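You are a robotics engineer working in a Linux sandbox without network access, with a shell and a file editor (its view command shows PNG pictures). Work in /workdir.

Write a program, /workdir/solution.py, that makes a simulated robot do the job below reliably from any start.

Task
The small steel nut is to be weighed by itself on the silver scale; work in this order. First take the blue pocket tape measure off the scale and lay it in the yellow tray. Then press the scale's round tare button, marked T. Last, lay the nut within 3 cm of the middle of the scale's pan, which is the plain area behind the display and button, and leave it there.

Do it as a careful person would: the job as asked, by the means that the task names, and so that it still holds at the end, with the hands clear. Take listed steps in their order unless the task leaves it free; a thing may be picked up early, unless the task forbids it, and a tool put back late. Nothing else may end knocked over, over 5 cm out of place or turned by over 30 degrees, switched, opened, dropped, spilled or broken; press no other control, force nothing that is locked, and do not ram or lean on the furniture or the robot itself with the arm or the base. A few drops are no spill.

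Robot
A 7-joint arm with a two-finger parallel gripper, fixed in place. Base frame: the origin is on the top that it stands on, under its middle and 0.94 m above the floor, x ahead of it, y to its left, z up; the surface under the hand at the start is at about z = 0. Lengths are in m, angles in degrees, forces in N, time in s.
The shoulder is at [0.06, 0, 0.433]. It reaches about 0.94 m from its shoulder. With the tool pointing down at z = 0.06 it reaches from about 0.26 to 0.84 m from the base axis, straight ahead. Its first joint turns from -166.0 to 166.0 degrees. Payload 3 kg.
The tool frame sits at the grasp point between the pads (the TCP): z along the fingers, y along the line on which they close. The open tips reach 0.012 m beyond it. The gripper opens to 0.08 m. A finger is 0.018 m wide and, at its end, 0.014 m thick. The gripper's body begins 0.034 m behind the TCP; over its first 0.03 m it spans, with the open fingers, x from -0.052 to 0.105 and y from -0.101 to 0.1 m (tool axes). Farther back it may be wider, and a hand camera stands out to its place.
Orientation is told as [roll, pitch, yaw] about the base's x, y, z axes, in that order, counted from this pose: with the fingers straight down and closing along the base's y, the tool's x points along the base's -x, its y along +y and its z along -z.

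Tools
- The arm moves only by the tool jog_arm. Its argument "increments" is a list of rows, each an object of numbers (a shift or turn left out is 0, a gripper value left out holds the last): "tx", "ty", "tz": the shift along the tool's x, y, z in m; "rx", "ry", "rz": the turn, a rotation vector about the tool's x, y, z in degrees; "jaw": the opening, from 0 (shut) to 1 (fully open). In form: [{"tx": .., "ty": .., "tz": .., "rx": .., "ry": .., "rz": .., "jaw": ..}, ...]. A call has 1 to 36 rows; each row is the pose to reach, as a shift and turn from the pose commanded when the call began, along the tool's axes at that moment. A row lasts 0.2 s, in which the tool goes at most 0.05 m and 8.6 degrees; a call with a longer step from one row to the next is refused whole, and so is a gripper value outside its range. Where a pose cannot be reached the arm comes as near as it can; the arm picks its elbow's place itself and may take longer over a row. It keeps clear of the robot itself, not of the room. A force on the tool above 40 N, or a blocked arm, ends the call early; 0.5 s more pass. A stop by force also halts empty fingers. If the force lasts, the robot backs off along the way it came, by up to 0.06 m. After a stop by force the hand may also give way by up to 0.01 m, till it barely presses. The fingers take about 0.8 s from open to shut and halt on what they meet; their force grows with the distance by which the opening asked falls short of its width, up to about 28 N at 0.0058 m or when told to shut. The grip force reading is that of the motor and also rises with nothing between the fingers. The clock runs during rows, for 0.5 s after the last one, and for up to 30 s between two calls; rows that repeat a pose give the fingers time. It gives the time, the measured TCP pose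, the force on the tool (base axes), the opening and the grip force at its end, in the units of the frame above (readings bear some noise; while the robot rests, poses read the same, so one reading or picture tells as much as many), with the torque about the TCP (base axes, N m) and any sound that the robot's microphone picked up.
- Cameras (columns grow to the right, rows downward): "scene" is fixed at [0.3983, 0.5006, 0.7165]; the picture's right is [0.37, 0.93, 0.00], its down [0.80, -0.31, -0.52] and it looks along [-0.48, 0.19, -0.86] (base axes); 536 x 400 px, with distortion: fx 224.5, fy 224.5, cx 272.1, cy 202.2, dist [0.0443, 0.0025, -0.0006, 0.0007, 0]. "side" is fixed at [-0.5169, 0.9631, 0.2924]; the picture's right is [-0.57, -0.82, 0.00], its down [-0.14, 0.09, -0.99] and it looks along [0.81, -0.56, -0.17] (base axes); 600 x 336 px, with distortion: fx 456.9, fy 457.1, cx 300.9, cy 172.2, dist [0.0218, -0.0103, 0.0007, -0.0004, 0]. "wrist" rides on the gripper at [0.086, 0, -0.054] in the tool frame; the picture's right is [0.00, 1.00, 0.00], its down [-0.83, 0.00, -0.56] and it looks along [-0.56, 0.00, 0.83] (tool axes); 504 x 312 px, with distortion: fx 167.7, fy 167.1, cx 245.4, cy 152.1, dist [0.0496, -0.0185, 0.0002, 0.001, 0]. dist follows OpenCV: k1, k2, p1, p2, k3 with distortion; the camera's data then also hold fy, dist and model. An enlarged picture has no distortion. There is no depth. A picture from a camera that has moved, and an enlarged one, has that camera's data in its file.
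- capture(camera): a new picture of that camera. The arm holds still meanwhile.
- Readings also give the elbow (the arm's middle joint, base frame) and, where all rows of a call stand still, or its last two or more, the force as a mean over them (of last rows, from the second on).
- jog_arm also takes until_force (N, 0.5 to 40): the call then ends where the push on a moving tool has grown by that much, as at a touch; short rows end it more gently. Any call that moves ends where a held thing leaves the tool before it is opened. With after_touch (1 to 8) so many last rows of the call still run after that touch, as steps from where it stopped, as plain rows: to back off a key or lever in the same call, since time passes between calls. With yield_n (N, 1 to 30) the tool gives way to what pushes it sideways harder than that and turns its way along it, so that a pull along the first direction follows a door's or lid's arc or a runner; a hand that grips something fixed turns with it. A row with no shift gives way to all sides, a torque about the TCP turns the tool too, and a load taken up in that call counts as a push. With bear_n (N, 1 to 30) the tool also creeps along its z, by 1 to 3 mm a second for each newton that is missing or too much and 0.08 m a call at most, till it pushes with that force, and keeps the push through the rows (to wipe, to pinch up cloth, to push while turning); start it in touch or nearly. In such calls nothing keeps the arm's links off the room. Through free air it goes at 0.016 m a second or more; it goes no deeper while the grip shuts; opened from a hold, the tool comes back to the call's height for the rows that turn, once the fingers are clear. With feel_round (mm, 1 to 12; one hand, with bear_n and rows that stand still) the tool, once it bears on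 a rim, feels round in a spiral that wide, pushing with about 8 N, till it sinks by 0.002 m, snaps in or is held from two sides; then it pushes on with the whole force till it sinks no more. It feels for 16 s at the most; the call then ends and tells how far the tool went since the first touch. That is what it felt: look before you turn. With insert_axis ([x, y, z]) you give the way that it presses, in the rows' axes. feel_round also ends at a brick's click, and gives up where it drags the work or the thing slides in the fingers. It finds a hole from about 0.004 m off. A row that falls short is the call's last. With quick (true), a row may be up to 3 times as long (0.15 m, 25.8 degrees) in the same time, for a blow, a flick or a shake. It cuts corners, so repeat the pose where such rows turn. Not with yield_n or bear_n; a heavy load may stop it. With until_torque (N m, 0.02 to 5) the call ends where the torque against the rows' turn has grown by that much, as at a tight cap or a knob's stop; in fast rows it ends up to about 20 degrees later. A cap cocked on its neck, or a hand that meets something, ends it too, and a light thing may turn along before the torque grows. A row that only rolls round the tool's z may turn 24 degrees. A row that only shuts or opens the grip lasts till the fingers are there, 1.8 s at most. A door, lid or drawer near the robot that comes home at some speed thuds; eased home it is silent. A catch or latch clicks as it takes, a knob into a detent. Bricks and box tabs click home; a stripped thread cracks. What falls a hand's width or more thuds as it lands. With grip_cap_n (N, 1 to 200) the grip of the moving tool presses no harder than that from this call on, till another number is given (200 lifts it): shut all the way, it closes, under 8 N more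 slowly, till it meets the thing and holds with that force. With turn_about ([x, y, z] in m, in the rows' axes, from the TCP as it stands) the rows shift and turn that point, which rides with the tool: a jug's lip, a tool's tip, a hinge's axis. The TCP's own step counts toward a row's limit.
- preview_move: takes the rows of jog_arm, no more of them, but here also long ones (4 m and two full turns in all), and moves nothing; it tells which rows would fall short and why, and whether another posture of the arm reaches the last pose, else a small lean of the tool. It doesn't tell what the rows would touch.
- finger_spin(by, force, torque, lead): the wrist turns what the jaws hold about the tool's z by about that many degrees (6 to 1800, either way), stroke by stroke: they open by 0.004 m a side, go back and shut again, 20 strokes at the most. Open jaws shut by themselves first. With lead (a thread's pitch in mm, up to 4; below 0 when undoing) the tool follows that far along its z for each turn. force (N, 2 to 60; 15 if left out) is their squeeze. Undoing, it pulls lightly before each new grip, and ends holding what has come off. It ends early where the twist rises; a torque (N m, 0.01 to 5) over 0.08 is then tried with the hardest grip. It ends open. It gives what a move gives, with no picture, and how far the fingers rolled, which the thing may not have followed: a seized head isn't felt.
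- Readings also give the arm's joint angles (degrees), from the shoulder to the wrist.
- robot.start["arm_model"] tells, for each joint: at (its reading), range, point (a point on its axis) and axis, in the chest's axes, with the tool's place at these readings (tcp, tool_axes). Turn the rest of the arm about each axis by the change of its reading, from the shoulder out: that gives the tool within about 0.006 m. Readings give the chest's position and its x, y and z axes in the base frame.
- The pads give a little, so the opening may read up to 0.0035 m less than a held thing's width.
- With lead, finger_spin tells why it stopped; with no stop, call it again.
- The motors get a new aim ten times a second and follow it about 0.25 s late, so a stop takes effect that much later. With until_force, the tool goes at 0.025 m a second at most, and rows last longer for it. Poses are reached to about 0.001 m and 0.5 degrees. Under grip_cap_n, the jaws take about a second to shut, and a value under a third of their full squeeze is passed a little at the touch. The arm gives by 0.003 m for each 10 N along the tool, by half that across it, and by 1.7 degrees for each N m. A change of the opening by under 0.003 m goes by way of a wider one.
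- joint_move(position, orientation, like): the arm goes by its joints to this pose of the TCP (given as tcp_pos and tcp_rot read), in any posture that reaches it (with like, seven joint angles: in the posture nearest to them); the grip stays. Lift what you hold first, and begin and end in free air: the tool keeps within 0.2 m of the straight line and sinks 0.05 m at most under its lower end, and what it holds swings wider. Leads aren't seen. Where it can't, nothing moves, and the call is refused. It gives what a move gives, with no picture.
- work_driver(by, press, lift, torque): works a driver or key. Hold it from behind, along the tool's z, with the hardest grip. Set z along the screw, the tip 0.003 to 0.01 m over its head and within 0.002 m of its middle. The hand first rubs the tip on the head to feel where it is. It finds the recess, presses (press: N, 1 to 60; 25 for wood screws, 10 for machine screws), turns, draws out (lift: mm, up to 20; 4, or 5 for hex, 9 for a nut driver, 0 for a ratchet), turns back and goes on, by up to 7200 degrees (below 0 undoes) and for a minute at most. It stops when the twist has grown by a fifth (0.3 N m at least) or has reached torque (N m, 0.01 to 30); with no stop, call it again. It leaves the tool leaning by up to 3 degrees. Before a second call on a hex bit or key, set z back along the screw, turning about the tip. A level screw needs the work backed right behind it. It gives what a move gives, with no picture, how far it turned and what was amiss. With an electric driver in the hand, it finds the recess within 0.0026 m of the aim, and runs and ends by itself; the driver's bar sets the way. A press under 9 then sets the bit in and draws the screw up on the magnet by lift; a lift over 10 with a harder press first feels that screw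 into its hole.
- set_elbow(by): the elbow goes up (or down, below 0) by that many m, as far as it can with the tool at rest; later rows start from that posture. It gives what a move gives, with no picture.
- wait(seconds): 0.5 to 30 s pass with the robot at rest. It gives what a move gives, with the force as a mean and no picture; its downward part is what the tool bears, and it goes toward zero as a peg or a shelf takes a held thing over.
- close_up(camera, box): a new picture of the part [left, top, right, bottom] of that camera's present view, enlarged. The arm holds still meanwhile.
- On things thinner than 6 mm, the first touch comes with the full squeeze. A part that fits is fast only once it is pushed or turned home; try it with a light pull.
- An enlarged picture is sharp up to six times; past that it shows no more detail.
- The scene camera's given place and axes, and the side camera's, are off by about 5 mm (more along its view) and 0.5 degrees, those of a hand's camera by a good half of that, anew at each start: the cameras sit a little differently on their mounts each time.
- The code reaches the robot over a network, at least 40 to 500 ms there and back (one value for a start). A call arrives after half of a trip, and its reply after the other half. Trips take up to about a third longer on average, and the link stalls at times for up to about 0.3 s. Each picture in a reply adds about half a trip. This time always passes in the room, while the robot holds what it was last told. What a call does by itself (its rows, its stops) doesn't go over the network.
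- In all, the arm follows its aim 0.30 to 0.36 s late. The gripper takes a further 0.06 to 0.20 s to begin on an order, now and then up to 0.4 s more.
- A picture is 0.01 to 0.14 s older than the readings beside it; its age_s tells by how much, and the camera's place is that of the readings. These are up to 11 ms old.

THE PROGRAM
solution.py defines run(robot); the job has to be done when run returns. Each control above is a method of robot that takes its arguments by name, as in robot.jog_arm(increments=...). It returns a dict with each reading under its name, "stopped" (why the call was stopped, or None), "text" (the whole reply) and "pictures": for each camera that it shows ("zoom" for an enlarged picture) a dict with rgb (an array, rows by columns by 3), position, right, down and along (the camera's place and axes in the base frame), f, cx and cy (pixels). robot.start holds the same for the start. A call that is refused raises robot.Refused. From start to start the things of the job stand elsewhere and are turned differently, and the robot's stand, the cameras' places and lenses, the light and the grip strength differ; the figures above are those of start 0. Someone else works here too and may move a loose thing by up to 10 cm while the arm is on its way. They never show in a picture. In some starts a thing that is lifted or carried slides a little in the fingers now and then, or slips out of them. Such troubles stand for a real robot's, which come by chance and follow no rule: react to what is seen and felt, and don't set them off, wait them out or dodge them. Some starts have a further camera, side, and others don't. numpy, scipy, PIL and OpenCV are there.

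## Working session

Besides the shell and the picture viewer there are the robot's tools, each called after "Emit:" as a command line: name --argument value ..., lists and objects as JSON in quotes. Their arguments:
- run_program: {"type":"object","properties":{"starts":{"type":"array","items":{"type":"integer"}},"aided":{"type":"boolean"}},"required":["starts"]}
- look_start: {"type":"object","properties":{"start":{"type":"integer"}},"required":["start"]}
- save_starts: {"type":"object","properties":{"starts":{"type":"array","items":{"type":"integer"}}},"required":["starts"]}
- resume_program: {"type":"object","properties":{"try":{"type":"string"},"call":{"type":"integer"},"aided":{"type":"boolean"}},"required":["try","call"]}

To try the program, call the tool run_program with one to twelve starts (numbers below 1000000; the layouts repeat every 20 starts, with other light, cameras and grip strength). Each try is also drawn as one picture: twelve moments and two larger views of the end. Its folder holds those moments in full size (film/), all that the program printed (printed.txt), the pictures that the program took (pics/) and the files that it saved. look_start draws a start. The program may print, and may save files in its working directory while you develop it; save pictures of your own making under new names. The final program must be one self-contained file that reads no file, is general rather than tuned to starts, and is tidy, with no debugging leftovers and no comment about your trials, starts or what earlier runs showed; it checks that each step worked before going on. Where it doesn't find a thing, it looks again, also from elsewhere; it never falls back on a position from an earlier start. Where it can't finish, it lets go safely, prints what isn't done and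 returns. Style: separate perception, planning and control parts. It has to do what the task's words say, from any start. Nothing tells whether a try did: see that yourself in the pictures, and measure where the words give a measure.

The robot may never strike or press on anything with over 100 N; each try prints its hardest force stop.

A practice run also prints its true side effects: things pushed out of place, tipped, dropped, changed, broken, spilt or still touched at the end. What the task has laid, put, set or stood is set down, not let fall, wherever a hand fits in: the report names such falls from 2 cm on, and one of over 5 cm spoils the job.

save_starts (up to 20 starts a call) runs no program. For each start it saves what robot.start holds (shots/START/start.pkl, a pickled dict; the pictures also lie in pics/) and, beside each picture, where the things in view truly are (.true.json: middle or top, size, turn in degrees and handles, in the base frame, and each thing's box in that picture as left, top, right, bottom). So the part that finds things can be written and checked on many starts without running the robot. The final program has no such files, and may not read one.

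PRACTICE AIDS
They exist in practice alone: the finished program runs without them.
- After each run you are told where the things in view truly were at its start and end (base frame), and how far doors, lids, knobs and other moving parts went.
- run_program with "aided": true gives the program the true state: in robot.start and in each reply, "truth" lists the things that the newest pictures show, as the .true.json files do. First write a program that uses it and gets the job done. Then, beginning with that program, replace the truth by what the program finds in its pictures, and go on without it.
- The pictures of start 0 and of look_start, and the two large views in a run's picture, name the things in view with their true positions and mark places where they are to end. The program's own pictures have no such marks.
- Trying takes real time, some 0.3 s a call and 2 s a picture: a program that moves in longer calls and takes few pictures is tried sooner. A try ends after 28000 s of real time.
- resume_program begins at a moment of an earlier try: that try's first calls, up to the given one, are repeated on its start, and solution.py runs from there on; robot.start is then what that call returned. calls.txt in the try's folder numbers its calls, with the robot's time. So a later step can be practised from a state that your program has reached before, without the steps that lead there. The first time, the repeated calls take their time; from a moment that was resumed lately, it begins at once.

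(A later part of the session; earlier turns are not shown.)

```bash
cd /workdir; cat dev/src/b_perc.py
```

```text
# ------------------------------------------------------------------ perception

DIRECTIONS = ring(48)[:, :2]
TAPE_CASE = rounded_box(TAPE_SIZE, TAPE_ROUNDING)
TAPE_AND_MIRROR_IMAGE = np.vstack([TAPE_CASE, TAPE_CASE - UP * TAPE_SIZE[2]])  # as on the shiny pan
TAPE_LABEL = ring(48, LABEL_RADIUS, TAPE_SIZE[2] / 2)
LABEL_WEIGHT = 3  # its edge is sharp, while shade blurs that of the case
TRAY_SHELL = np.vstack([rounded_rectangle([TRAY_SIDE] * 2, 0.012, TRAY_RIM),
                        rounded_rectangle([TRAY_INSIDE] * 2, 0.012, 0.002)])
DISPLAY_CORNERS = rounded_rectangle(DISPLAY_SIZE, 0.001, 0.0)


class View:
    """One picture and the camera that took it."""

    def __init__(self, picture, correction=0.0):
        self.rgb = np.asarray(picture["rgb"], np.float32)
        self.size = np.array(self.rgb.shape[1::-1])
        self.origin = np.array(picture["position"], float) + correction
        self.axes = np.array([picture["right"], picture["down"], picture["along"]], float)
        self.focal = np.array([picture["f"], picture.get("fy") or picture["f"]], float)
        self.centre = np.array([picture["cx"], picture["cy"]], float)
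        dist = picture.get("dist")
        self.dist = np.zeros(5) if dist is None else np.array(dist, float)

    def depth(self, points):
        return (np.asarray(points) - self.origin) @ self.axes[2]

    def project(self, points):
        """Points in space -> points on the ideal image plane."""
        local = (np.asarray(points) - self.origin) @ self.axes.T
        return local[..., :2] / np.maximum(local[..., 2:], 1e-6)

    def to_pixels(self, points):
        x, y = np.moveaxis(np.clip(self.project(points), -9, 9), -1, 0)
        k1, k2, p1, p2, k3 = self.dist
        r2 = np.minimum(x * x + y * y, 4.0)
        gain = 1 + k1 * r2 + k2 * r2 ** 2 + k3 * r2 ** 3
        bent = np.stack([x * gain + 2 * p1 * x * y + p2 * (r2 + 2 * x * x),
                         y * gain + 2 * p2 * x * y + p1 * (r2 + 2 * y * y)], -1)
        return bent * self.focal + self.centre

    def from_pixels(self, pixels):
        """Pixels -> points on the ideal image plane."""
        bent = ((np.asarray(pixels, float) - self.centre) / self.focal).reshape(-1, 1, 2)
        return cv2.undistortPointsIter(bent, np.eye(3), self.dist, None, None, (3, 30, 1e-9)).reshape(-1, 2)

    def on_plane(self, ideal, z):
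        """Where the ray through an ideal image point meets a height; far off if it never does."""
        ray = np.r_[ideal, 1.0] @ self.axes
        return self.origin + ray * (z - self.origin[2]) / min(ray[2], -1e-6)

    def shows(self, points):
        pixels = self.to_pixels(points)
        return (self.depth(points) > 0) & np.all((pixels >= 1) & (pixels <= self.size - 2), -1)

    def sample(self, layer, points):
        """A layer's values where a two-dimensional array of points appears."""
        pixels = self.to_pixels(points).astype(np.float32)
        return cv2.remap(layer, pixels[..., 0], pixels[..., 1], cv2.INTER_LINEAR, borderMode=cv2.BORDER_REPLICATE)

    @cached_property
    def light(self):
        return np.log(cv2.GaussianBlur(self.rgb.mean(-1), (0, 0), 0.6) + 15)

    @cached_property
    def chroma(self):
        """log(R/G) and log(B/G), with the picture's colour cast taken out."""
        logs = np.log(cv2.GaussianBlur(self.rgb, (0, 0), 0.7) + 10)
        chroma = logs[..., [0, 2]] - logs[..., [1]]
        grey = (np.abs(chroma).max(-1) < 0.25) & (self.rgb.min(-1) > 50) & (self.rgb.max(-1) < 250)
        cast = np.median(chroma[grey], 0) if grey.mean() > 0.05 else 0.0
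        return np.moveaxis(chroma - cast, -1, 0)

    @cached_property
    def tape_blue(self):
        red, blue = self.chroma
        return (red < -0.28) & (blue > 0.14) & (blue < np.minimum(-1.1 * red, 0.64))

    @cached_property
    def tray_yellow(self):
        red, blue = self.chroma
        return (blue < -0.5) & (red > 0.03) & (red < -0.42 * blue)

    @cached_property
    def display_green(self):
        red, blue = (cv2.GaussianBlur(layer, (0, 0), 1.0) for layer in self.chroma)
        return (red + blue < -0.085) & (red > -0.25) & (blue > -0.25) & (np.maximum(red, blue) < -0.015)


class Outline:
    """The convex outline of a patch of pixels."""

    def __init__(self, view, pixels):
        self.view = view
        self.hull = cv2.convexHull(pixels.astype(np.int32))[:, 0]
        ideal = view.from_pixels(self.hull)
        extents = ideal @ DIRECTIONS.T
        self.extent = extents.max(0)
        self.middle = 2 * self.extent @ DIRECTIONS / len(DIRECTIONS)
        on_border = np.any((self.hull < 2) | (self.hull > view.size - 3), 1)
        self.cut = on_border[extents.argmax(0)]

    def filled(self):
        return cv2.fillConvexPoly(np.zeros(self.view.size[::-1], np.uint8), self.hull, 1) > 0

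    def misfit(self, least, most=None):
        """By how many mm the outline stands out beyond that of a model's points, in each direction.

        Given a second, larger model, anything between the two fits.
        """
        low, high = ((self.view.project(points) @ DIRECTIONS.T).max(0)
                     for points in (least, least if most is None else most))
        misfit = (self.extent - np.clip(self.extent, low, high)) * self.view.depth(least.mean(0)) * 1000
        return np.where(self.cut, np.maximum(misfit, 0), misfit)


def patches(mask, bridge=0, least=12):
    """The pixels of each connected patch of a mask, largest first; gaps up to bridge are crossed."""
    joined = cv2.dilate(mask.astype(np.uint8), np.ones((bridge + 1, bridge + 1), np.uint8))
    count, labels = cv2.connectedComponents(joined)
    areas = np.bincount(labels[mask], minlength=count)
    return [np.argwhere(mask & (labels == label))[:, ::-1]
            for label in np.argsort(-areas)[:25] if areas[label] >= least]


def opened(mask, width):
    kernel = cv2.getStructuringElement(cv2.MORPH_ELLIPSE, (int(width) | 1,) * 2)
    return cv2.morphologyEx(mask.astype(np.uint8), cv2.MORPH_OPEN, kernel) > 0


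def round_part(mask):
    """The pixels of the widest part of a mask, without its narrower offshoots."""
    def distance_inside(area):
        return cv2.distanceTransform(area.astype(np.uint8), cv2.DIST_L2, cv2.DIST_MASK_PRECISE)

    width = distance_inside(mask)
    radius = 0.75 * width.max()
    return np.argwhere(mask & (distance_inside(width < radius) <= radius))[:, ::-1]


def within_reach(point):
    return REACH[0] < apart(point, SHOULDER) < REACH[1]


def fit_pose(parts, guesses, freedoms=3):
    """Fit outlines to their models, from the best of several guesses; returns the pose and the misfit in mm.

    The freedoms are, in this order: x, y, yaw, z and two leans. An outline that is too small,
    as that of a partly hidden thing is, counts for less than one that is too large.
    """
    def pose_of(values, guess):
        x, y, yaw, z, *lean = np.r_[values - 1.0, np.zeros(6 - freedoms)]
        axes = Rotation.from_rotvec([*lean, 0], degrees=True).as_matrix() @ turn("z", yaw) @ guess.axes
        return Pose(guess.position + np.array([x, y, z]) / 1000, axes)

    def misfits(pose):
        return np.concatenate([outline.misfit(*map(pose.to_base, models)) for outline, *models in parts])

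    def costs(values, guess):
        misfit = misfits(pose_of(values, guess))
        return np.where(misfit > 0, misfit, -np.log1p(np.abs(misfit)))

    fits = [(least_squares(costs, np.ones(freedoms), args=(guess,), loss="soft_l1", max_nfev=50), guess)
            for guess in guesses]
    best, guess = min(fits, key=lambda fit: fit[0].cost)
    pose = pose_of(best.x, guess)
    return pose, float(np.abs(misfits(pose)).mean())


def turned(place, *yaws):
    return [Pose.level(place, yaw) for yaw in yaws]


def grid(pose, half, step):
    """A two-dimensional array of points in a pose's plane; rows go along y, columns along x."""
    xs, ys = (np.arange(-round(extent / step), round(extent / step) + 1) * step for extent in half)
    return pose.to_base(np.stack([*np.meshgrid(xs, ys), np.zeros((len(ys), len(xs)))], -1))


def dark_discs(view, pose, half, step, inner, outer):
    """Middles of discs that are darker at radius inner than at outer all round: (point, contrast), best first."""
    points = grid(pose, half, step)
    light = view.sample(view.light, points)

    def moved(offset):
        shift = np.float32([[1, 0, -offset[0] / step], [0, 1, -offset[1] / step]])
        return cv2.warpAffine(light, shift, light.shape[::-1], borderMode=cv2.BORDER_REPLICATE)

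    steps = np.sort([moved(outer * way) - moved(inner * way) for way in ring(12)], 0)
    contrast = np.where(view.shows(points), steps[1:6].mean(0), 0)
    window = np.ones((2 * round(outer / step) + 1,) * 2, np.uint8)
    peaks = np.argwhere((contrast == cv2.dilate(contrast, window)) & (contrast > 0.03))
    return sorted(((points[row, col], float(contrast[row, col])) for row, col in peaks), key=lambda peak: -peak[1])


def settled(view, pose, size, floors):
    """A box's pose moved along the line of sight of its top face till it rests on the highest floor there."""
    top = pose.to_base(UP * size / 2)
    foot = pose.to_base(-np.sign(pose.axes[2].round(3)) * size / 2)

    def shift_onto(height):
        return view.on_plane(view.project(top), height + top[2] - foot[2]) - top

    under = [floor.top for floor in floors if floor.beside(foot + shift_onto(floor.top)) < -0.003]
    return pose.shifted(shift_onto(max(under, default=0.0)))


def rough_tapes(view):
    """Places that may be the tape measure's, best first: light blue and of its size."""
    found = []
    for pixels in patches(view.tape_blue, bridge=3):
        outline = Outline(view, pixels)
        place = view.on_plane(outline.middle, SCALE_TOP + TAPE_SIZE[2] / 2)
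        if within_reach(place) and outline.cut.mean() < 0.4:
            pose, misfit = fit_pose([(outline, TAPE_CASE)], turned(place, 0, 45))
            if misfit < 12:
                found.append((misfit, pose.position))
    return [place for _, place in sorted(found, key=lambda entry: entry[0])]


def measure_tape(view, near, floors):
    """The pose of the tape measure's case, from its outline and its round label; None if it is not there.

    The label may cut the far corners off the rest of the blue, so ever wider gaps are bridged.
    """
    scale = view.focal[0] / view.depth(near)
    blue = opened(view.tape_blue, 0.001 * scale)
    cases, found = [], []
    for bridge in (0.003, 0.015, 0.035):
        for pixels in patches(blue, round(bridge * scale), least=200)[:2]:
            cases.append(case := Outline(view, pixels))
            label_pixels = round_part(case.filled() & ~view.tape_blue)
            if len(label_pixels) > (LABEL_RADIUS * scale) ** 2 / 2:
                label = Outline(view, label_pixels)
                top = view.on_plane(label.middle, near[2] + TAPE_SIZE[2] / 2)
                parts = [(case, TAPE_CASE, TAPE_AND_MIRROR_IMAGE)] + LABEL_WEIGHT * [(label, TAPE_LABEL)]
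                found.append(fit_pose(parts, turned(top - UP * TAPE_SIZE[2] / 2, 0, 45), freedoms=6))
        pose, misfit = min(found, key=lambda entry: entry[1], default=(None, np.inf))
        if misfit < 0.7:
            break
    DBG['label']=(pose,misfit)
    if misfit > 1.5 or not -0.02 < pose.position[2] < 0.08 or pose.tilt > 70:
        return overturned_tape(view, cases[0], floors) if cases else None
    pose = along_lettering(view, pose)
    resting = settled(view, Pose.level(pose.position, pose.yaw) if pose.tilt < 7 else pose, TAPE_SIZE, floors)
    return resting if pose.position[2] < resting.position[2] + 0.008 else pose


def overturned_tape(view, case, floors):
    """The pose of a tape measure that lies on its label or stands on edge, from its outline alone; or None."""
    place = view.on_plane(case.middle, TAPE_SIZE[2])
    axes = [turn("z", yaw) for yaw in (0, 45)] + [turn("z", yaw) @ turn("x", 90) for yaw in (0, 45, 90, 135)]
    guesses = [settled(view, Pose(place, way), TAPE_SIZE, floors) for way in axes]
    pose, misfit = fit_pose([(case, TAPE_CASE)], guesses)
    DBG['bare']=(pose,misfit,case.cut.mean())
    return pose if misfit < 1.2 and case.cut.mean() < 0.3 else None


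def along_lettering(view, tape):
    """The tape's pose turned by a quarter if need be, so that x runs along the lettering on its label."""
    light = view.sample(view.light, grid(tape.shifted(tape.axes[:, 2] * TAPE_SIZE[2] / 2), (0.016, 0.016), 0.0005))
    ink = np.argwhere(light < np.median(light) - 0.2)
    if len(ink) > 20 and ink[:, 0].std() > ink[:, 1].std():
        return Pose(tape.position, tape.axes @ turn("z", 90))
    return tape


def measure_sag(view, expected):
    """How much lower than expected the held tape measure looks, by the near half of its outline; None if unseen."""
    for pixels in patches(opened(view.tape_blue, 7), bridge=3, least=1500)[:1]:
        case = Outline(view, pixels)
        case.cut |= DIRECTIONS[:, 1] > 0.01
        pose, misfit = fit_pose([(case, TAPE_CASE)], [expected], freedoms=4)
        if misfit < 1.5:
            return expected.position[2] - pose.position[2]
    return None


def measure_tray(view, expected=None):
    """The pose of the tray's foot; None unless two of its corners are seen, or one where it is expected."""
    for pixels in patches(opened(view.tray_yellow, 3), bridge=5, least=80)[:5]:
        outline = Outline(view, pixels)
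        rim = np.float32([view.on_plane(ideal, TRAY_RIM)[:2] for ideal in view.from_pixels(outline.hull)])
        middle, size, yaw = cv2.minAreaRect(rim)
        if not within_reach(middle) or cv2.contourArea(rim) < 0.3 * TRAY_SIDE ** 2:
            continue
        box, slack = Pose.level([*middle, 0], yaw), (TRAY_SIDE - np.array(size)) / 2
        guesses = [Pose.level(box.to_base([*(slack * corner), 0]), yaw) for corner in product((-1, 1), repeat=2)]
        pose, _ = fit_pose([(outline, TRAY_SHELL)], guesses + turned(box.position, yaw + 30, yaw + 60))
        misfit = outline.misfit(pose.to_base(TRAY_SHELL))
        needed = 0.2 if expected and apart(pose.position, expected.position) < 0.025 else 0.4
        if misfit.max() < 10 and np.mean((np.abs(misfit) < 4) & ~outline.cut) > needed:
            return pose
    return None


def measure_scale(view):
    """The scale's pose, from its pale green display and the dark button beside it; None if they are not seen.

    Glare may bleach one end of the display, so it is the button that fixes the place along it.
    """
    found = []
    for pixels in patches(opened(view.display_green, 3), bridge=3, least=40)[:8]:
        outline = Outline(view, pixels)
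        place = view.on_plane(outline.middle, SCALE_TOP)
        if not within_reach(place):
            continue
        display, misfit = fit_pose([(outline, DISPLAY_CORNERS)], turned(place, 0, 60, 120))
        if misfit > 11:
            continue
        for yaw in (display.yaw, display.yaw + 180):
            expected = Pose.level(Pose.level(place, yaw).to_base(BUTTON_MIDDLE), yaw)
            discs = dark_discs(view, expected, (0.032, 0.02), 0.0004, 0.8 * BUTTON_RADIUS, 1.25 * BUTTON_RADIUS)
            for button, contrast in discs[:1]:
                axes = turn("z", heading(button - display.position) - heading(BUTTON_MIDDLE))
                scale = Pose(button - axes @ BUTTON_MIDDLE, axes)
                if contrast > 0.15 and outline.misfit(scale.to_base(DISPLAY_CORNERS)).max() < 5:
                    found.append((contrast, scale))
    return max(found, key=lambda entry: entry[0])[1] if found else None


def display_glyphs(view, scale):
    """How many signs the display shows: two for "0 g", three or more for the weight of a thing here."""
    light = view.sample(view.light, grid(scale, DISPLAY_SIZE / 2 - 0.0025, 0.00025))
    paper, darkest = np.percentile(light, [70, 1])
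    return len(patches(light < (paper + darkest) / 2, least=100))


def nut_likeness(view, hole):
    """How much brighter a colourless ring of the nut's size is than both its bore and the shade round it."""
    points = hole + np.array([0.0015, 0.003, 0.0063, 0.0105])[:, None, None] * ring(24)
    tint = np.abs(np.median([view.sample(layer, points) for layer in view.chroma], -1)).max(0)
    if tint[2] > 0.09 or tint.max() > 0.25 or not view.shows(points).all():
        return 0.0
    *bore, face, shade = view.sample(view.light, points)
    return min(np.percentile(face, 15) - np.percentile(bore, 75), 2.5 * np.median(face - shade))


def rough_nuts(view, around):
    """Places that may be the nut's, best first."""
    discs = dark_discs(view, Pose.level(at_height(around, NUT_HEIGHT), 0), (0.4, 0.4), 0.001, 0.002, 0.0063)
    scored = [(nut_likeness(view, hole), hole) for hole, _ in discs[:200] if within_reach(hole)]
    return [hole - UP * NUT_HEIGHT / 2 for likeness, hole in sorted(scored, key=lambda entry: -entry[0])
            if likeness > 0.17]


def hexagon_turn(view, top):
    """The yaw of a corner of the hexagon round a point, from the directions of its edges."""
    points = grid(Pose.level(top, 0), (NUT_FLATS, NUT_FLATS), 0.0002)
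    down, right = np.gradient(cv2.GaussianBlur(view.sample(view.light, points), (0, 0), 1.0))
    slope, offset = right + 1j * down, (points - top)[..., :2] @ [1, 1j]
    facing_out = np.abs(np.cos(np.angle(slope) - np.angle(offset))) > 0.7
    weight = np.abs(slope) ** 2 * facing_out * (np.abs(offset) > 0.47 * NUT_FLATS) * (np.abs(offset) < 0.75 * NUT_FLATS)
    return np.angle((weight * np.exp(6j * np.angle(slope))).sum(), deg=True) / 6 + 30


def measure_nut(view, near, floors):
    """The pose of the nut's middle, x toward a corner, if it lies near that point; else None."""
    top = Pose.level(near + UP * NUT_HEIGHT / 2, 0)
    for hole, _ in dark_discs(view, top, (0.03, 0.03), 0.0002, 0.42 * NUT_BORE, 0.6 * NUT_BORE)[:3]:
        if nut_likeness(view, hole) > 0.28:
            return settled(view, Pose.level(at_height(hole, near[2]), hexagon_turn(view, hole)), NUT_SIZE, floors)
    return None


def mount_error(hand_axes, places):
    """The level shift of the hand camera, in the tool frame, with which looks from several sides agree on
    one place; also the largest disagreement that is left."""
    lhs = np.vstack([np.c_[-axes[:2, :2], np.eye(2)] for axes in hand_axes])
    rhs = np.concatenate([place[:2] for place in places])
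    solution = np.linalg.lstsq(lhs, rhs, rcond=None)[0]
    return at_height(solution, 0.0), float(np.abs(lhs @ solution - rhs).max())


def lies_in(tape, tray):
    """Whether the tape measure is wholly within the tray's walls and down on its floor."""
    inside = np.abs(tray.to_local(tape.to_base(TAPE_CASE))[:, :2]).max() < TRAY_INSIDE / 2 + 0.005
    return inside and tape.tilt < 10 and tape.position[2] < TRAY_FLOOR + TAPE_SIZE[2] / 2 + 0.008

DBG={}
```

```bash
cd /workdir; cat dev/src/c_plan.py dev/src/d_ctrl.py
```

```text
# -------------------------------------------------------------------- planning

WRIST_MIDDLE, WRIST_PLAY = 45.0, 150.0  # the hand's yaw, counted from its azimuth, stays within middle ± play
EASY_REACH = 0.77  # up to here the hand can point straight down
LEANS = (0, 8, 16, 24)  # leaning the fingers outward reaches farther
TRAVEL_HEIGHT, LOOKOUT_HEIGHT = 0.125, 0.36
TAPE_RELEASE_GAP, NUT_GAP = 0.076, 0.034


def hand(position, yaw, lean=0.0):
    """A pose with the fingers down; they and the hand camera look along the yaw, and lean that way."""
    return Pose(np.array(position, float), turn("z", yaw) @ turn("y", -lean) @ TOOL_DOWN)


def wrist_turn(pose):
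    """How far from the middle of its range the wrist is turned in this pose."""
    return wrap(pose.yaw + 180 - azimuth(pose.position) - WRIST_MIDDLE)


def hand_yaw(pose):
    """The hand's yaw, counted so that going from one yaw to another stays within the wrist's range."""
    return azimuth(pose.position) + WRIST_MIDDLE + wrist_turn(pose)


def outward(point):
    return turn("z", azimuth(point))[:, 0]


def at_radius(point, low, high):
    """The point moved toward or away from the shoulder, if need be, to a distance within these bounds."""
    radius = apart(point, SHOULDER)
    return point + outward(point) * (np.clip(radius, low, high) - radius)


def straight_path(start, end, step, turn_step=8.0):
    """Hand poses from after start up to end, at most step and turn_step apart."""
    yaws = np.array([hand_yaw(start), hand_yaw(end)])
    leans = np.array([Rotation.from_matrix(turn("z", -yaw) @ pose.axes @ TOOL_DOWN).as_rotvec(degrees=True)
                      for yaw, pose in zip(yaws, (start, end))])
    swing = np.hypot(yaws[1] - yaws[0], np.linalg.norm(leans[1] - leans[0]))
    count = int(np.ceil(max(np.linalg.norm(end.position - start.position) / step, swing / turn_step, 1)))
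    path = []
    for share in np.arange(1, count + 1) / count:
        mix = np.array([1 - share, share])
        lean = Rotation.from_rotvec(mix @ leans, degrees=True).as_matrix()
        path.append(Pose(mix @ [start.position, end.position], turn("z", mix @ yaws) @ lean @ TOOL_DOWN))
    return path


def path_through(start, waypoints, step, turn_step=8.0):
    legs = zip([start, *waypoints], waypoints)
    return [pose for a, b in legs for pose in straight_path(a, b, step, turn_step)]


def route(start, end, height=TRAVEL_HEIGHT):
    """Waypoints for the empty hand: up, across and down; straight there if it is a small correction."""
    if apart(start.position, end.position) < 0.03 and abs(hand_yaw(start) - hand_yaw(end)) < 10:
        return [end]
    height = max(height, start.position[2], end.position[2])
    return [start.at_height(height), end.at_height(height), end]


def lookout(place, swing=0.0, gaze=0.0):
    """A high pose near the robot from which the hand camera overlooks a place."""
    stand = at_radius(at_height(place, LOOKOUT_HEIGHT) - 0.2 * outward(place), 0.36, 0.5)
    stand[:2] = SHOULDER + turn("z", swing)[:2, :2] @ (stand[:2] - SHOULDER)
    return hand(stand, azimuth(stand) + gaze)


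def scale_block(scale):
    return Block(Pose(scale.to_base(SCALE_MIDDLE), scale.axes), SCALE_SIZE / 2, SCALE_TOP)


def tray_floor(tray):
    return Block(tray, np.full(2, TRAY_INSIDE / 2), TRAY_FLOOR)


def tray_walls(tray):
    sides = [Pose.level(tray.position, tray.yaw + quarter) for quarter in (0, 90, 180, 270)]
    half = np.array([(TRAY_SIDE - TRAY_INSIDE) / 4, TRAY_SIDE / 2])
    return [Block(side.shifted(side.axes[:, 0] * (TRAY_SIDE + TRAY_INSIDE) / 4), half, TRAY_RIM) for side in sides]


def tape_block(tape):
    return Block(Pose.level(tape.position, tape.yaw), TAPE_SIZE[:2] / 2 + [0.008, 0], tape.to_base(TAPE_CASE)[:, 2].max())


def finger_points(gap):
    """Points on both fingers, which thicken toward the hand, in the tool frame."""
    points = []
    for z, x, side, share in product((FINGER_TIP, 0.0, -0.015, -0.03), (-0.5, 0, 0.5), (-1, 1), (0, 0.33, 0.67, 1)):
        thickness = FINGER_THICKNESS + 0.3 * (FINGER_TIP - z)
        points.append([x * FINGER_WIDTH, side * (gap / 2 + share * thickness), z])
    return np.array(points)


PALM_POINTS = np.array([*product(np.linspace(-0.052, 0.04, 5), np.linspace(-0.1, 0.1, 11), [-0.034]),
                        *product(np.linspace(0.05, 0.105, 5), np.linspace(-0.03, 0.03, 5), [-0.034])])


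def hand_clearance(pose, gap, blocks, floor):
    """The hand's distance from blocks and from the floor it works on, which only the fingers may near."""
    palm, fingers = pose.to_base(PALM_POINTS), pose.to_base(finger_points(gap))
    return min([palm[:, 2].min() - floor]
               + [block.clearance(np.vstack([palm, fingers])) for block in blocks if block.top > floor + 0.005])


def on_tip(point, yaw, lean):
    """The hand's pose with the lowest part of its fingertips at a point."""
    pose = hand(point, yaw, lean)
    return pose.shifted(-pose.axes @ [np.sign(lean) * FINGER_WIDTH / 4, 0, FINGER_TIP])


def leans_for(point, yaw):
    """The leans worth trying: none nearby, and outward ones far from the shoulder."""
    if apart(point, SHOULDER) < EASY_REACH - 0.02:
        return [0]
    return [lean * np.sign(np.cos(np.radians(yaw - azimuth(point)))) for lean in LEANS]


def ranked(options):
    """The poses of (pose, clearance, cost) options that the wrist allows, roomy and cheap ones first."""
    scored = [(cost + 1000 * max(0.0, 0.006 - room), pose) for pose, room, cost in options
              if room > -0.001 and abs(wrist_turn(pose)) < WRIST_PLAY]
    return [pose for _, pose in sorted(scored, key=lambda entry: entry[0])]


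def tape_grasps(tape, floor, blocks):
    """Hand poses that take the tape measure, by its two plain sides if there is room for that."""
    options = []
    for quarter, shift, rise in product((0, 90, 180, 270), (0, -0.008, 0.008), (0.003, 0.01)):
        yaw = tape.yaw + quarter
        point = tape.position + turn("z", yaw) @ [shift, 0, rise]
        for lean in leans_for(point, yaw):
            pose = hand(point, yaw, lean)
            cost = (2 * (quarter % 180 > 0) + abs(wrap(yaw - azimuth(point))) / 180
                    + 50 * abs(shift) + 100 * rise + abs(lean) / 8)
            options.append((pose, hand_clearance(pose, JAW_SPAN, blocks, floor), cost))
    return ranked(options)


def nut_grasps(nut, floor, blocks):
    """Hand poses that take the nut, the fingertips on what it lies on: by two flats, or else along a wall."""
    yaws = [nut.yaw + sixth for sixth in range(0, 360, 60)]
    yaws += [block.pose.yaw + quarter for block in blocks if 0 < block.beside(nut.position) < 0.03
             for quarter in range(0, 360, 90)]
    options = []
    for yaw, shift in product(yaws, (0, -0.003, 0.003, -0.006, 0.006)):
        point = at_height(nut.position, floor) + turn("z", yaw) @ [shift, 0, 0]
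        for lean in leans_for(point, yaw):
            pose = on_tip(point, yaw, lean)
            cost = (abs(wrap(yaw - nut.yaw, 60)) / 10 + abs(wrap(yaw - azimuth(point))) / 90
                    + 400 * abs(shift) + abs(lean) / 8)
            options.append((pose, hand_clearance(pose, NUT_GAP, blocks, floor), cost))
    return ranked(options)


def button_touches(scale):
    """Hand poses in which the shut fingertips just touch the tare button."""
    button, yaw = scale.to_base(BUTTON_MIDDLE), azimuth(scale.position)
    return [on_tip(button, yaw, lean) for lean in leans_for(button, yaw)]


@dataclass
class Hold:
    """A thing in the fingers: the hand's pose and the thing's at one moment, and its lowest point then."""
    name: str
    hand: Pose
    thing: Pose
    bottom: float
    width: float

    def placing(self, foot, swing):
        """The hand's pose, turned by swing, that sets the thing's bottom down with its middle over foot."""
        spin = turn("z", swing)
        return Pose(foot + spin @ (self.hand.position - at_height(self.thing.position, self.bottom)), spin @ self.hand.axes)

    def carried(self, pose):
        """The thing's pose when the hand is at this one."""
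        return Pose(pose.to_base(self.hand.to_local(self.thing.position)), pose.axes @ self.hand.axes.T @ self.thing.axes)

    def height_for(self, bottom):
        """The hand's height when the thing's lowest point is at this one."""
        return self.hand.position[2] + bottom - self.bottom

    def sagged(self, depth):
        return replace(self, thing=self.thing.shifted(-depth * UP), bottom=self.bottom - depth)


def tape_placings(hold, tray, present):
    """Hand poses that set the held tape measure on the tray's floor, clear of the walls."""
    walls = tray_walls(tray)
    outline = rounded_rectangle(TAPE_SIZE[:2] + [0.016, 0], 0.005, 0.0)
    away = heading(outward(tray.position))
    shifts = [np.zeros(3)] + [turn("z", away + side)[:, 0] * far for far in (0.014, 0.026) for side in (0, -40, 40)]
    options = []
    for shift, swing in product(shifts, range(-180, 180, 20)):
        pose = hold.placing(at_height(tray.position, TRAY_FLOOR) + shift, present.yaw - hold.hand.yaw + swing)
        case = hold.carried(pose).to_base(outline)
        room = min(hand_clearance(pose, TAPE_RELEASE_GAP, walls, TRAY_FLOOR), *(wall.clearance(case) for wall in walls))
        if room > 0.004:
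            options.append((pose, room, abs(hand_yaw(pose) - hand_yaw(present)) / 100 + 60 * np.linalg.norm(shift)))
    return ranked(options)


def nut_placings(hold, scale):
    """Hand poses that set the held nut on the middle of the pan, or a little short of it if that is far off."""
    middle = scale.to_base(PAN_MIDDLE)
    swing = azimuth(middle) - hand_yaw(hold.hand)
    swings = (swing + 180, swing) if hold.hand.axes[2, 0] > 0.05 else (swing,)
    return [hold.placing(middle - outward(middle) * short, turned) for short in (0, 0.006, 0.012) for turned in swings]


def carry_route(start, end, height):
    """Waypoints at one height to above the end; any turning is over by half way."""
    halfway = Pose(at_height((start.position + end.position) / 2, height), end.axes)
    turning = [halfway] if abs(hand_yaw(start) - hand_yaw(end)) > 30 else []
    return [start.at_height(height), *turning, end.at_height(height)]


def short_of_tray(path, tray):
    """The poses of a path at which the held tape measure is still clear of the tray's walls."""
    return [pose for pose in path if tray_floor(tray).beside(pose.position) > TAPE_SIZE[0]]


def highest_between(start, end, blocks):
    """The top of the highest block that the fingers pass on a straight way."""
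    way = np.linspace(start, end, 30)
    return max([block.top for block in blocks if block.beside(way).min() < 0.04], default=0.0)


# --------------------------------------------------------------------- control

# Joint angles that lead the forearm out from behind the robot's mast, ending with the hand ahead.
ROUND_THE_MAST = [[48, -50, 65, 116, 39, 78, 78], [89, -54, 45, 119, 33, 108, 75], [102, -54, 29, 104, 33, 120, 38],
                  [108, -58, 7, 95, 29, 123, 6], [94, -56, -5, 97, 17, 107, -16], [78, -32, -3, 110, 9, 82, -16],
                  [60, -5, 0, 125, 0, 60, 10]]


class Mishap(Exception):
    """An attempt went wrong; another one may work."""


class GiveUp(Exception):
    """The job cannot be finished."""


class Arm:
    """Moves the hand through poses given in the base frame, and keeps its latest readings."""

    def __init__(self, robot):
        self.robot = robot
        self.note(robot.start)

    def note(self, reply):
        axes = Rotation.from_euler("xyz", reply["tcp_rot"], degrees=True).as_matrix() @ TOOL_DOWN
        self.pose = Pose(np.array(reply["tcp_pos"], float), axes)
        self.gap = reply["finger_gap"]
        self.joints = reply["joint angles"]
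        self.lift_force = reply.get("mean force", reply["contact_force"])[2]
        self.stopped = reply["stopped"]

    def rows(self, path):
        rows, spin = [], np.zeros(3)
        for pose in path:
            short = Rotation.from_matrix(self.pose.axes.T @ pose.axes).as_rotvec(degrees=True)
            long = short * (1 - 360 / max(np.linalg.norm(short), 1e-6))
            spin = min(short, long, key=lambda way: np.linalg.norm(way - spin))
            values = map(float, np.r_[self.pose.to_local(pose.position), spin])
            rows.append(dict(zip(("tx", "ty", "tz", "rx", "ry", "rz"), values)))
        return rows

    def can_pass(self, waypoints):
        """Whether the arm reaches all along this way, and a little beyond its end."""
        end = waypoints[-1]
        beyond = end.shifted(0.004 * (outward(end.position) - UP))
        rows = self.rows(path_through(self.pose, [*waypoints, beyond], step=0.2, turn_step=45))
        return "fall short" not in self.robot.preview_move(increments=rows)["text"]

    def follow(self, path, **guard):
        """Go along a path; returns False if the robot stopped on the way."""
        most = 34 if abs(hand_yaw(path[-1]) - hand_yaw(self.pose)) < 160 else 20
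        for first in range(0, len(path), most):
            rows = self.rows(path[first:first + most])
            self.note(self.robot.jog_arm(increments=rows + rows[-1:] * 2, **guard))
            if self.stopped:
                return False
        return True

    def move(self, waypoints, step=0.04, tolerance=0.012):
        """Go through free air, and make sure of having arrived."""
        if not self.follow(path_through(self.pose, waypoints, step)):
            raise Mishap(f"a move was {self.stopped}")
        if np.linalg.norm(self.pose.position - waypoints[-1].position) > tolerance:
            raise Mishap("the arm did not get where it was sent")

    def rise(self, height):
        if self.pose.position[2] < height - 0.002:
            self.follow(straight_path(self.pose, self.pose.at_height(height), 0.02))

    def lower(self, target, beyond, force):
        """Go down to a pose and up to beyond past it, slowly near it; returns whether something was touched."""
        near = target.shifted(0.006 * UP)
        path = straight_path(self.pose, near, 0.0025) + straight_path(near, target.shifted(-beyond * UP), 0.001)
        return not self.follow(path, until_force=force)

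    def press(self, force):
        """Bear down with a force for two seconds; returns whether a click was heard."""
        reply = self.robot.jog_arm(increments=[{"tz": 0.0}] * 10, bear_n=force)
        self.note(reply)
        return "click" in str(reply.get("heard"))

    def set_gap(self, gap):
        self.note(self.robot.jog_arm(increments=[{"jaw": min(1.0, gap / JAW_SPAN)}]))

    def pose_at(self, joints):
        """The hand's pose at these joint angles."""
        model = self.robot.start["arm_model"]
        moved = Pose(np.zeros(3), np.eye(3))
        for point, axis, at, angle in zip(model["point"], model["axis"], model["at"], joints):
            spin = Rotation.from_rotvec(np.array(axis) * (angle - at), degrees=True).as_matrix()
            moved = Pose(moved.to_base(point - spin @ point), moved.axes @ spin)
        return Pose(moved.to_base(model["tcp"]) + self.robot.start["chest position"],
                    moved.axes @ np.transpose(model["tool_axes"]))

    def swing(self, pose, joints):
        """Go by the joints to a pose, in the posture nearest to these angles; returns whether that was possible."""
        angles = Rotation.from_matrix(pose.axes @ TOOL_DOWN).as_euler("xyz", degrees=True)
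        try:
            self.note(self.robot.joint_move(position=pose.position.tolist(), orientation=angles.tolist(),
                                            like=[float(angle) for angle in joints]))
        except self.robot.Refused:
            return False
        return not self.stopped

    def unfold(self, pose):
        """Go to a high pose with the elbow up and the wrist near its middle, from whatever posture."""
        facing = azimuth(pose.position)
        upright = [facing, 0, 0, 120, 0, 60, facing - hand_yaw(pose)]
        self.rise(pose.position[2])
        if self.swing(pose, upright):
            return
        leaning_back = self.joints[1] < -25
        for joints in ROUND_THE_MAST if leaning_back else ROUND_THE_MAST[-1:]:
            self.swing(self.pose_at(joints), joints)
        if not self.swing(pose, upright):
            raise GiveUp("the arm finds no way into a working posture")


class Cameras:
    """Takes pictures; those of the hand camera are corrected by the error of its mount."""

    def __init__(self, robot, arm):
        self.robot, self.arm = robot, arm
        self.first_pose = arm.pose
        self.mount_error = np.zeros(3)

    def view_of(self, camera, reply):
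        correction = self.arm.pose.axes @ self.mount_error if camera == "wrist" else 0.0
        return View(next(iter(reply["pictures"].values())), correction)

    def look(self, camera):
        return self.view_of(camera, self.robot.capture(camera=camera))

    def look_closely(self, camera, point, span):
        """An enlarged picture that shows at least span round a point."""
        whole = View(self.robot.start["pictures"][camera])
        if camera == "wrist":
            point = self.first_pose.to_base(self.arm.pose.to_local(point))
        share = max(span * whole.focal[1] / max(whole.depth(point), 0.01) / whole.size[1], 1 / 6)
        if share > 0.9:
            return self.look(camera)
        half = whole.size * share / 2
        middle = np.clip(whole.to_pixels(point), half, whole.size - half)
        box = [int(round(edge)) for edge in np.r_[middle - half, middle + half]]
        return self.view_of(camera, self.robot.close_up(camera=camera, box=box))
```

```bash
cd /workdir; cat dev/src/e_job.py dev/src/z_dev.py dev/src/z_stress.py
```

```text
# --------------------------------------------------------------------- the job

ATTEMPTS = 8
CARRY_STEP = 0.012
TAPE, TRAY, SCALE, NUT = "tape measure", "tray", "scale", "nut"
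HOVER_HEIGHT = {TAPE: 0.122, TRAY: 0.16, SCALE: 0.125, NUT: 0.09}
CLOSE_UP_SPAN = {TAPE: 0.12, TRAY: 0.3, SCALE: 0.12, NUT: 0.06}


class Scout:
    """Finds things, moving the hand camera where needed, and remembers where it last saw them."""

    def __init__(self, robot, arm):
        self.arm = arm
        self.cameras = Cameras(robot, arm)
        self.seen = {}
        self.focus = arm.pose.position

    def blocks(self, *without):
        makers = {SCALE: lambda pose: [scale_block(pose)], TRAY: tray_walls, TAPE: lambda pose: [tape_block(pose)]}
        return [block for name, make in makers.items() if name in self.seen and name not in without
                for block in make(self.seen[name])]

    def floors(self):
        makers = {SCALE: scale_block, TRAY: tray_floor}
        return [make(self.seen[name]) for name, make in makers.items() if name in self.seen]

    def floor_under(self, point):
        return max([floor.top for floor in self.floors() if floor.beside(point) < 0], default=0.0)

    def place_of(self, name):
        """The point to look at for a thing seen before."""
        pose = self.seen[name]
        return pose.to_base(BUTTON_MIDDLE * 0.6) if name == SCALE else pose.position

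    def guesses(self, name, view):
        if name == NUT:
            return rough_nuts(view, self.focus)
        if name == TAPE:
            return rough_tapes(view)
        pose = (measure_tray if name == TRAY else measure_scale)(view)
        return [pose.position] if pose else []

    def measure(self, name, camera, near):
        """Measure a thing in a close-up of a place, and remember it; None if it is not there."""
        view = self.cameras.look_closely(camera, near, CLOSE_UP_SPAN[name])
        if name in (TAPE, NUT):
            pose = (measure_tape if name == TAPE else measure_nut)(view, near, self.floors())
        else:
            pose = (measure_tray if name == TRAY else measure_scale)(view)
        if pose:
            self.seen[name] = pose
        return pose

    def glance(self, camera="wrist"):
        """Note the scale and the tray if one picture shows them; returns that picture.

        Only the hand camera's view of the tray is exact; else it counts where a thing is new or has moved.
        """
        view = self.cameras.look(camera)
        for name, pose in ((SCALE, measure_scale(view)), (TRAY, measure_tray(view))):
            if pose and ((name, camera) == (TRAY, "wrist") or name not in self.seen
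                         or apart(pose.position, self.seen[name].position) > 0.025):
                self.seen[name] = pose
        return view

    def spot(self, name, camera, thoroughly=False):
        """Look for a thing from where the arm is; thoroughly means in enlarged parts round the focus too."""
        places = at_height(self.focus, 0) + np.vstack([np.zeros(3), ring(6, 0.25)]) if thoroughly else []
        views = chain([self.glance(camera)], (self.cameras.look_closely(camera, place, 0.3) for place in places))
        return any(self.measure(name, camera, place) for view in views for place in self.guesses(name, view)[:3])

    def search(self, name):
        """Look for a thing with both cameras, from one lookout after another."""
        if name in self.seen:
            self.focus = self.seen.pop(name).position
        for swing, gaze in ((0, 0), (25, 60), (25, 0), (0, -50), (-25, 0), (0, 130)):
            with suppress(Mishap):
                self.arm.move(route(self.arm.pose, lookout(self.focus, swing, gaze)))
            if any(self.spot(name, camera, thoroughly=name in (SCALE, NUT)) for camera in ("wrist", "scene")):
                return
        raise GiveUp(f"the {name} is nowhere to be seen")

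    def hover(self, name, yaw):
        """Hold the hand over a thing, or as near to that as the arm gets."""
        place = self.place_of(name)
        height = HOVER_HEIGHT[name] + (self.floor_under(place) if name == NUT else 0.0)
        pose = hand(at_radius(at_height(place, height), 0, EASY_REACH), yaw)
        self.arm.move(route(self.arm.pose, pose), tolerance=0.1)

    def locate(self, name, yaw=None):
        """Measure a thing from close above till two looks agree, so that it is known to lie still."""
        for side in np.repeat([0, 50, -50, 100], [4, 3, 3, 3]):
            if name not in self.seen:
                self.search(name)
            before = self.place_of(name)
            self.hover(name, (azimuth(before) if yaw is None else yaw) + side)
            if self.measure(name, "wrist", before):
                if apart(self.place_of(name), before) < 0.003:
                    self.focus = before
                    return self.seen[name]
            elif not self.spot(name, "wrist"):
                self.search(name)
        raise GiveUp(f"the {name} cannot be measured")

    def still_there(self, name):
        """Whether a look from where the hand is shows a thing at its known place."""
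        known, place = self.seen[name], self.place_of(name)
        there = self.measure(name, "wrist", place) and apart(self.place_of(name), place) < 0.006
        self.seen[name] = known
        return there

    def calibrate(self):
        """Find the error of the hand camera's mount: seen from three sides, the tape must lie at one place."""
        for _ in range(3):
            facing = azimuth(self.locate(TAPE).position)
            looks = [(self.arm.pose.axes, self.seen[TAPE])]
            for side in (40, -40):
                self.hover(TAPE, facing + side)
                looks.append((self.arm.pose.axes, self.measure(TAPE, "wrist", self.place_of(TAPE))))
            if all(tape for _, tape in looks):
                error, spread = mount_error([axes for axes, _ in looks], [tape.position for _, tape in looks])
                if spread < 0.001 and np.linalg.norm(error) < 0.012:
                    self.cameras.mount_error = error
                    self.seen[TAPE] = self.seen[TAPE].shifted(self.arm.pose.axes @ error)
                    return


class Job:
    """The three steps, each repeated till a look shows that it has worked."""

    def __init__(self, robot):
        self.arm = Arm(robot)
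        self.scout = Scout(robot, self.arm)
        self.hold = None
        self.steps = [("lay the tape measure in the tray", self.tape_into_tray),
                      ("press the tare button", self.press_tare),
                      ("lay the nut on the middle of the pan", self.nut_onto_pan),
                      ("check that the tape measure is still in the tray", self.tape_into_tray)]

    def work(self):
        self.get_ready()
        while self.steps:
            name, step = self.steps[0]
            for _ in range(ATTEMPTS):
                try:
                    if step():
                        break
                except Mishap as mishap:
                    print(f"Trying again to {name}: {mishap}.")
                    self.let_go()
            else:
                raise GiveUp("too many attempts")
            self.steps.pop(0)

    def get_ready(self):
        """Bring the arm to a lookout over the work, find the things, and calibrate the hand camera."""
        arm, scout = self.arm, self.scout
        if scout.spot(TAPE, "scene"):
            scout.focus = scout.place_of(TAPE)
        arm.unfold(lookout(scout.focus))
        arm.set_gap(JAW_SPAN)
        if not scout.spot(TAPE, "wrist"):
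            scout.search(TAPE)
        scout.focus = scout.place_of(TAPE)
        for name in (SCALE, NUT, TRAY):
            if name not in scout.seen:
                scout.search(name)
        with suppress(Mishap):
            scout.calibrate()

    def first_feasible(self, poses, way_to, what):
        for pose in poses:
            if self.arm.can_pass([*way_to(pose), pose]):
                return pose
        raise Mishap(f"there is no way to {what}")

    def approach(self, name, plan, height):
        """Choose a pose to work on a thing in, and stand above it; the thing is checked from that side."""
        arm, scout = self.arm, self.scout
        for _ in range(4):
            before = scout.seen[name]
            pose = self.first_feasible(plan(before), lambda end: route(arm.pose, end.shifted(height * UP)),
                                       f"reach the {name}")
            now = scout.locate(name, hand_yaw(pose))
            if apart(now.position, before.position) < 0.005 and abs(wrap(now.yaw - before.yaw, 30)) < 8:
                pose = pose.shifted(at_height(now.position - before.position, 0))
                arm.move([pose.at_height(arm.pose.position[2]), pose.shifted(height * UP)], step=0.015)
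                if scout.still_there(name):
                    return pose
                if apart(scout.locate(name, hand_yaw(pose)).position, now.position) < 0.003:
                    arm.move([pose.at_height(arm.pose.position[2]), pose.shifted(height * UP)], step=0.015)
                    return pose
        raise Mishap(f"the {name} keeps moving")

    def grip(self, name, bottom, widths):
        self.arm.set_gap(0)
        if not widths[0] < self.arm.gap < widths[1]:
            raise Mishap(f"the fingers did not shut on the {name} as they should")
        self.hold = Hold(name, self.arm.pose, self.scout.seen[name], bottom, self.arm.gap)

    def check_hold(self):
        """If the held thing is gone, it will be looked for under the hand first."""
        hold = self.hold
        if self.arm.gap < hold.width - 0.005:
            self.hold = None
            self.scout.seen[hold.name] = hold.carried(self.arm.pose).at_height(hold.thing.position[2])
            raise Mishap(f"the {hold.name} slipped out of the fingers")

    def carry(self, waypoints):
        try:
            self.arm.move(waypoints, step=CARRY_STEP)
        finally:
            self.check_hold()

    def set_down(self, pose, gap):
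        """Lower the held thing till it rests where it should, open the fingers and draw back."""
        touched = self.arm.lower(pose, beyond=0.008, force=3)
        self.check_hold()
        if not touched or self.arm.pose.position[2] > pose.position[2] + 0.016:
            self.arm.rise(pose.position[2] + 0.03)
            return False
        self.arm.set_gap(gap)
        self.hold = None
        self.arm.rise(TRAVEL_HEIGHT)
        return True

    def let_go(self):
        """Leave the hand empty, open and clear; what it holds is put back where it was taken from."""
        arm = self.arm
        if self.hold:
            with suppress(Mishap):
                self.carry(carry_route(arm.pose, self.hold.hand, max(arm.pose.position[2], self.hold.hand.position[2])))
        if self.hold:
            arm.lower(arm.pose.at_height(self.hold.height_for(0.0)), beyond=0.005, force=3)
        if arm.gap > 0.005:
            arm.set_gap(arm.gap + 0.012)
        self.hold = None
        arm.rise(TRAVEL_HEIGHT)
        arm.set_gap(JAW_SPAN)

    def tape_into_tray(self):
        """Returns True if the tape measure lies in the tray; otherwise takes it there."""
        arm, scout = self.arm, self.scout
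        arm.set_gap(JAW_SPAN)
        tape = scout.locate(TAPE)
        scout.glance()
        if lies_in(tape, scout.seen[TRAY]):
            return True
        floor = scout.floor_under(tape.position)
        grasp = self.approach(TAPE, lambda pose: tape_grasps(pose, floor, scout.blocks(TAPE)), 0.036)
        if arm.lower(grasp, beyond=0.0, force=5):
            raise Mishap("the fingers met something on the way down")
        self.grip(TAPE, scout.seen[TAPE].to_base(TAPE_CASE)[:, 2].min(), widths=(0.058, 0.077))
        scout.glance("scene")
        self.carry_tape_to_rim()
        self.set_tape_in_tray()
        return False

    def way_into_tray(self):
        """The pose that sets the held tape measure down in the tray, and waypoints to above that."""
        start, height = self.arm.pose, self.hold.height_for(TRAY_RIM + 0.01)
        placing = self.first_feasible(tape_placings(self.hold, self.scout.seen[TRAY], start),
                                      lambda end: carry_route(start, end, height), "reach into the tray")
        return placing, carry_route(start, placing, height)

    def carry_tape_to_rim(self):
        """Carry the tape measure up to the tray, and allow for how far it has slid down in the fingers by then."""
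        def sag():
            return measure_sag(self.scout.cameras.look("wrist"), self.hold.carried(self.arm.pose))

        _, way = self.way_into_tray()
        if outside := short_of_tray(path_through(self.arm.pose, way, CARRY_STEP), self.scout.seen[TRAY]):
            before = sag()
            self.carry(outside)
            after = sag()
            if None not in (before, after) and after - before > 0.003:
                self.hold = self.hold.sagged(after - before)

    def set_tape_in_tray(self):
        scout = self.scout
        for _ in range(6):
            tray = scout.seen[TRAY]
            placing, way = self.way_into_tray()
            self.carry(way)
            if not (now := measure_tray(scout.cameras.look("wrist"), tray)):
                scout.glance("scene")
                continue
            scout.seen[TRAY] = now
            if apart(now.position, tray.position) < 0.003 and abs(wrap(now.yaw - tray.yaw, 90)) < 3:
                scout.seen[TAPE] = self.hold.carried(placing)
                if self.set_down(placing, TAPE_RELEASE_GAP):
                    return
        raise Mishap("the tape measure could not be set down in the tray")

    def display_shows_zero(self):
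        scale = self.scout.locate(SCALE)
        return display_glyphs(self.scout.cameras.look_closely("wrist", scale.position, 0.07), scale) == 2

    def press_tare(self):
        """Returns True once the button has clicked and the display shows zero."""
        arm, scout = self.arm, self.scout
        scout.locate(SCALE)
        touch = self.approach(SCALE, button_touches, 0.03)
        arm.set_gap(0)
        arm.move([touch.shifted(0.01 * UP), touch.shifted(0.002 * UP)], step=0.004)
        if not arm.press(force=4):
            raise Mishap("the button did not click")
        self.let_go()
        return self.display_shows_zero()

    def nut_onto_pan(self):
        """Returns True if the nut lies on the middle of the pan; otherwise takes it there."""
        arm, scout = self.arm, self.scout
        arm.set_gap(JAW_SPAN)
        nut = scout.locate(NUT)
        floor = scout.floor_under(nut.position)
        if floor == SCALE_TOP and apart(nut.position, scout.locate(SCALE).to_base(PAN_MIDDLE)) < 0.02:
            return True
        grasp = self.approach(NUT, lambda pose: nut_grasps(pose, floor, scout.blocks()), 0.025)
        arm.set_gap(NUT_GAP)
        if arm.lower(grasp, beyond=0.003, force=3):
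            if arm.pose.position[2] > grasp.position[2] + 0.004:
                raise Mishap("the fingers met something on the way down")
            arm.move([arm.pose.shifted(0.001 * UP)])
        self.grip(NUT, floor, widths=(0.006, 0.021))
        self.take_nut_to_pan()
        return False

    def take_nut_to_pan(self):
        arm, scout = self.arm, self.scout
        for _ in range(4):
            scale = scout.seen[SCALE]
            highest = highest_between(arm.pose.position, scale.to_base(PAN_MIDDLE), scout.blocks())
            height = self.hold.height_for(highest + 0.011)
            placing = self.first_feasible(nut_placings(self.hold, scale),
                                          lambda end: carry_route(arm.pose, end, height), "reach the pan")
            self.carry(carry_route(arm.pose, placing, height))
            scout.glance()
            if scout.seen[SCALE] is scale:
                scout.seen[NUT] = self.hold.carried(placing)
                if self.set_down(placing, NUT_GAP):
                    return
        raise Mishap("the nut could not be set down on the pan")


def run(robot):
    job = Job(robot)
    try:
        job.work()
        print("Done: the tape measure is in the tray, the scale is tared, and the nut lies on its pan.")
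    except (GiveUp, Mishap, robot.Refused) as reason:
        print(f"Stopped: {reason}. Not done: {'; '.join(name for name, _ in job.steps)}.")
    with suppress(robot.Refused):
        job.let_go()
        job.arm.rise(0.2)


# ---- development trailer (not part of the final program)
import pickle as _pk, time as _time, traceback as _tb, builtins as _bi
_run=run
_LOG=open('log.txt','w'); _T={}; _REC=[]; _now=[0]
def _log(*a): _bi.print('%6.1f'%_now[0],*a,file=_LOG,flush=True)
def print(*a): _bi.print('%6.1f'%_now[0],*a); _log('PRINT',*a)
np.set_printoptions(precision=4,suppress=True,linewidth=200)
class _Spy:
    def __init__(s,r): s.r=r; s.start=r.start; s.Refused=r.Refused; s.n=0; s.pics=0; s.pv=0
    def __getattr__(s,name):
        def call(**k):
            s.n+=1
            try: r=getattr(s.r,name)(**k)
            except s.r.Refused as e: _log(s.n,name,'REFUSED',e); raise
            for t in r.get('truth') or []: _T[t['name']]=t
            if 'time_s' in r: _now[0]=r['time_s']
            if 'tcp_pos' in r:
                rows=k.get('increments',[])
                _log(s.n,name,len(rows),{a:b for a,b in k.items() if a not in('increments','like','position','orientation')},rows[0] if len(rows)==1 else '',r['tcp_pos'],r['tcp_rot'],'F',r.get('mean force',r['contact_force']),'gap',r['finger_gap'],r['stopped'] or '','SHORT' if 'out of reach' in r['text'] else '', [l for l in r['text'].split('\n') if 'sound' in l or 'heard' in l] or '')
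                if 'bear_n' in k: _log(r['text'].replace('\n',' | '))
            elif name=='preview_move': s.pv+=1; _log(s.n,name,r['text'][:130].replace('\n',' '))
            else:
                s.pics+=1; _REC.append((s.n,name,k,list(r['pictures'].values())[0],dict(_T))); _log(s.n,name,k)
            return r
        return call
_TN={'measure_tape':('pocket tape measure','centre',180),'measure_tray':('yellow to test tray','top',90),'measure_scale':('parts scale pan','top',360),'measure_nut':('nut','centre',60)}
def _wrap(fn):
    f=globals()[fn]
    def g(*a,**k):
        r=f(*a,**k)
        if fn in _TN and r is not None:
            n,key,per=_TN[fn]; t=_T.get(n); p=r.to_base(PAN_MIDDLE) if fn=='measure_scale' else r.position
            _log('     ',fn,p,'yaw %.1f tilt %.1f'%(r.yaw,r.tilt),*(('err',(Pose.level(t[key],t['yaw']).to_local(p)*1000).round(1),round(wrap(r.yaw-t['yaw'],per),1),'truetilt',t.get('tilt')) if t else ()))
        else: _log('     ',fn,r)
        return r
    globals()[fn]=g
for _n in list(_TN)+['mount_error','display_glyphs','measure_sag']: _wrap(_n)
def run(robot):
    t0=_time.time(); spy=_Spy(robot)
    for t in robot.start.get('truth') or []: _T[t['name']]=t
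    try: _run(spy)
    except Exception: _log(_tb.format_exc()); raise
    finally:
        _pk.dump(_REC,open('rec.pkl','wb')); print('calls',spy.n,'pics',spy.pics,'previews',spy.pv,'real %.0f cpu %.0f'%(_time.time()-t0,_time.process_time()))

# ---- stress hook (development only): let things go over an edge
_carry=Job.carry; _done=set()
def _stress_carry(self, waypoints):
    arm=self.arm; rng=np.random.default_rng(int(np.asarray(arm.robot.start['pictures']['wrist']['rgb'],int).sum()))
    dt,dn=rng.uniform(-0.012,0.026),rng.uniform(-0.001,0.009)
    kind=TAPE if self.hold.width>0.05 else NUT
    if kind not in _done:
        if kind==TAPE:
            t=_T['yellow to test tray']; blk=Block(Pose.level(t['top'],t['yaw']),np.full(2,0.077),0.035); d=dt
        else:
            t=_T['parts scale pan']; p=Pose.level(t['top'],t['yaw']); blk=scale_block(Pose(p.to_base(-PAN_MIDDLE),p.axes)); d=dn
        for i,w in enumerate(waypoints):
            for pose in straight_path(([arm.pose]+waypoints)[i],w,0.001):
                if blk.beside(self.hold.carried(pose).position)<d:
                    _done.add(kind); _log('STRESS',kind,d)
                    _carry(self,waypoints[:i]+[pose])
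                    arm.set_gap(arm.gap+0.012); arm.rise(0.11); arm.set_gap(0)
                    self.check_hold()
    _carry(self,waypoints)
Job.carry=_stress_carry
```

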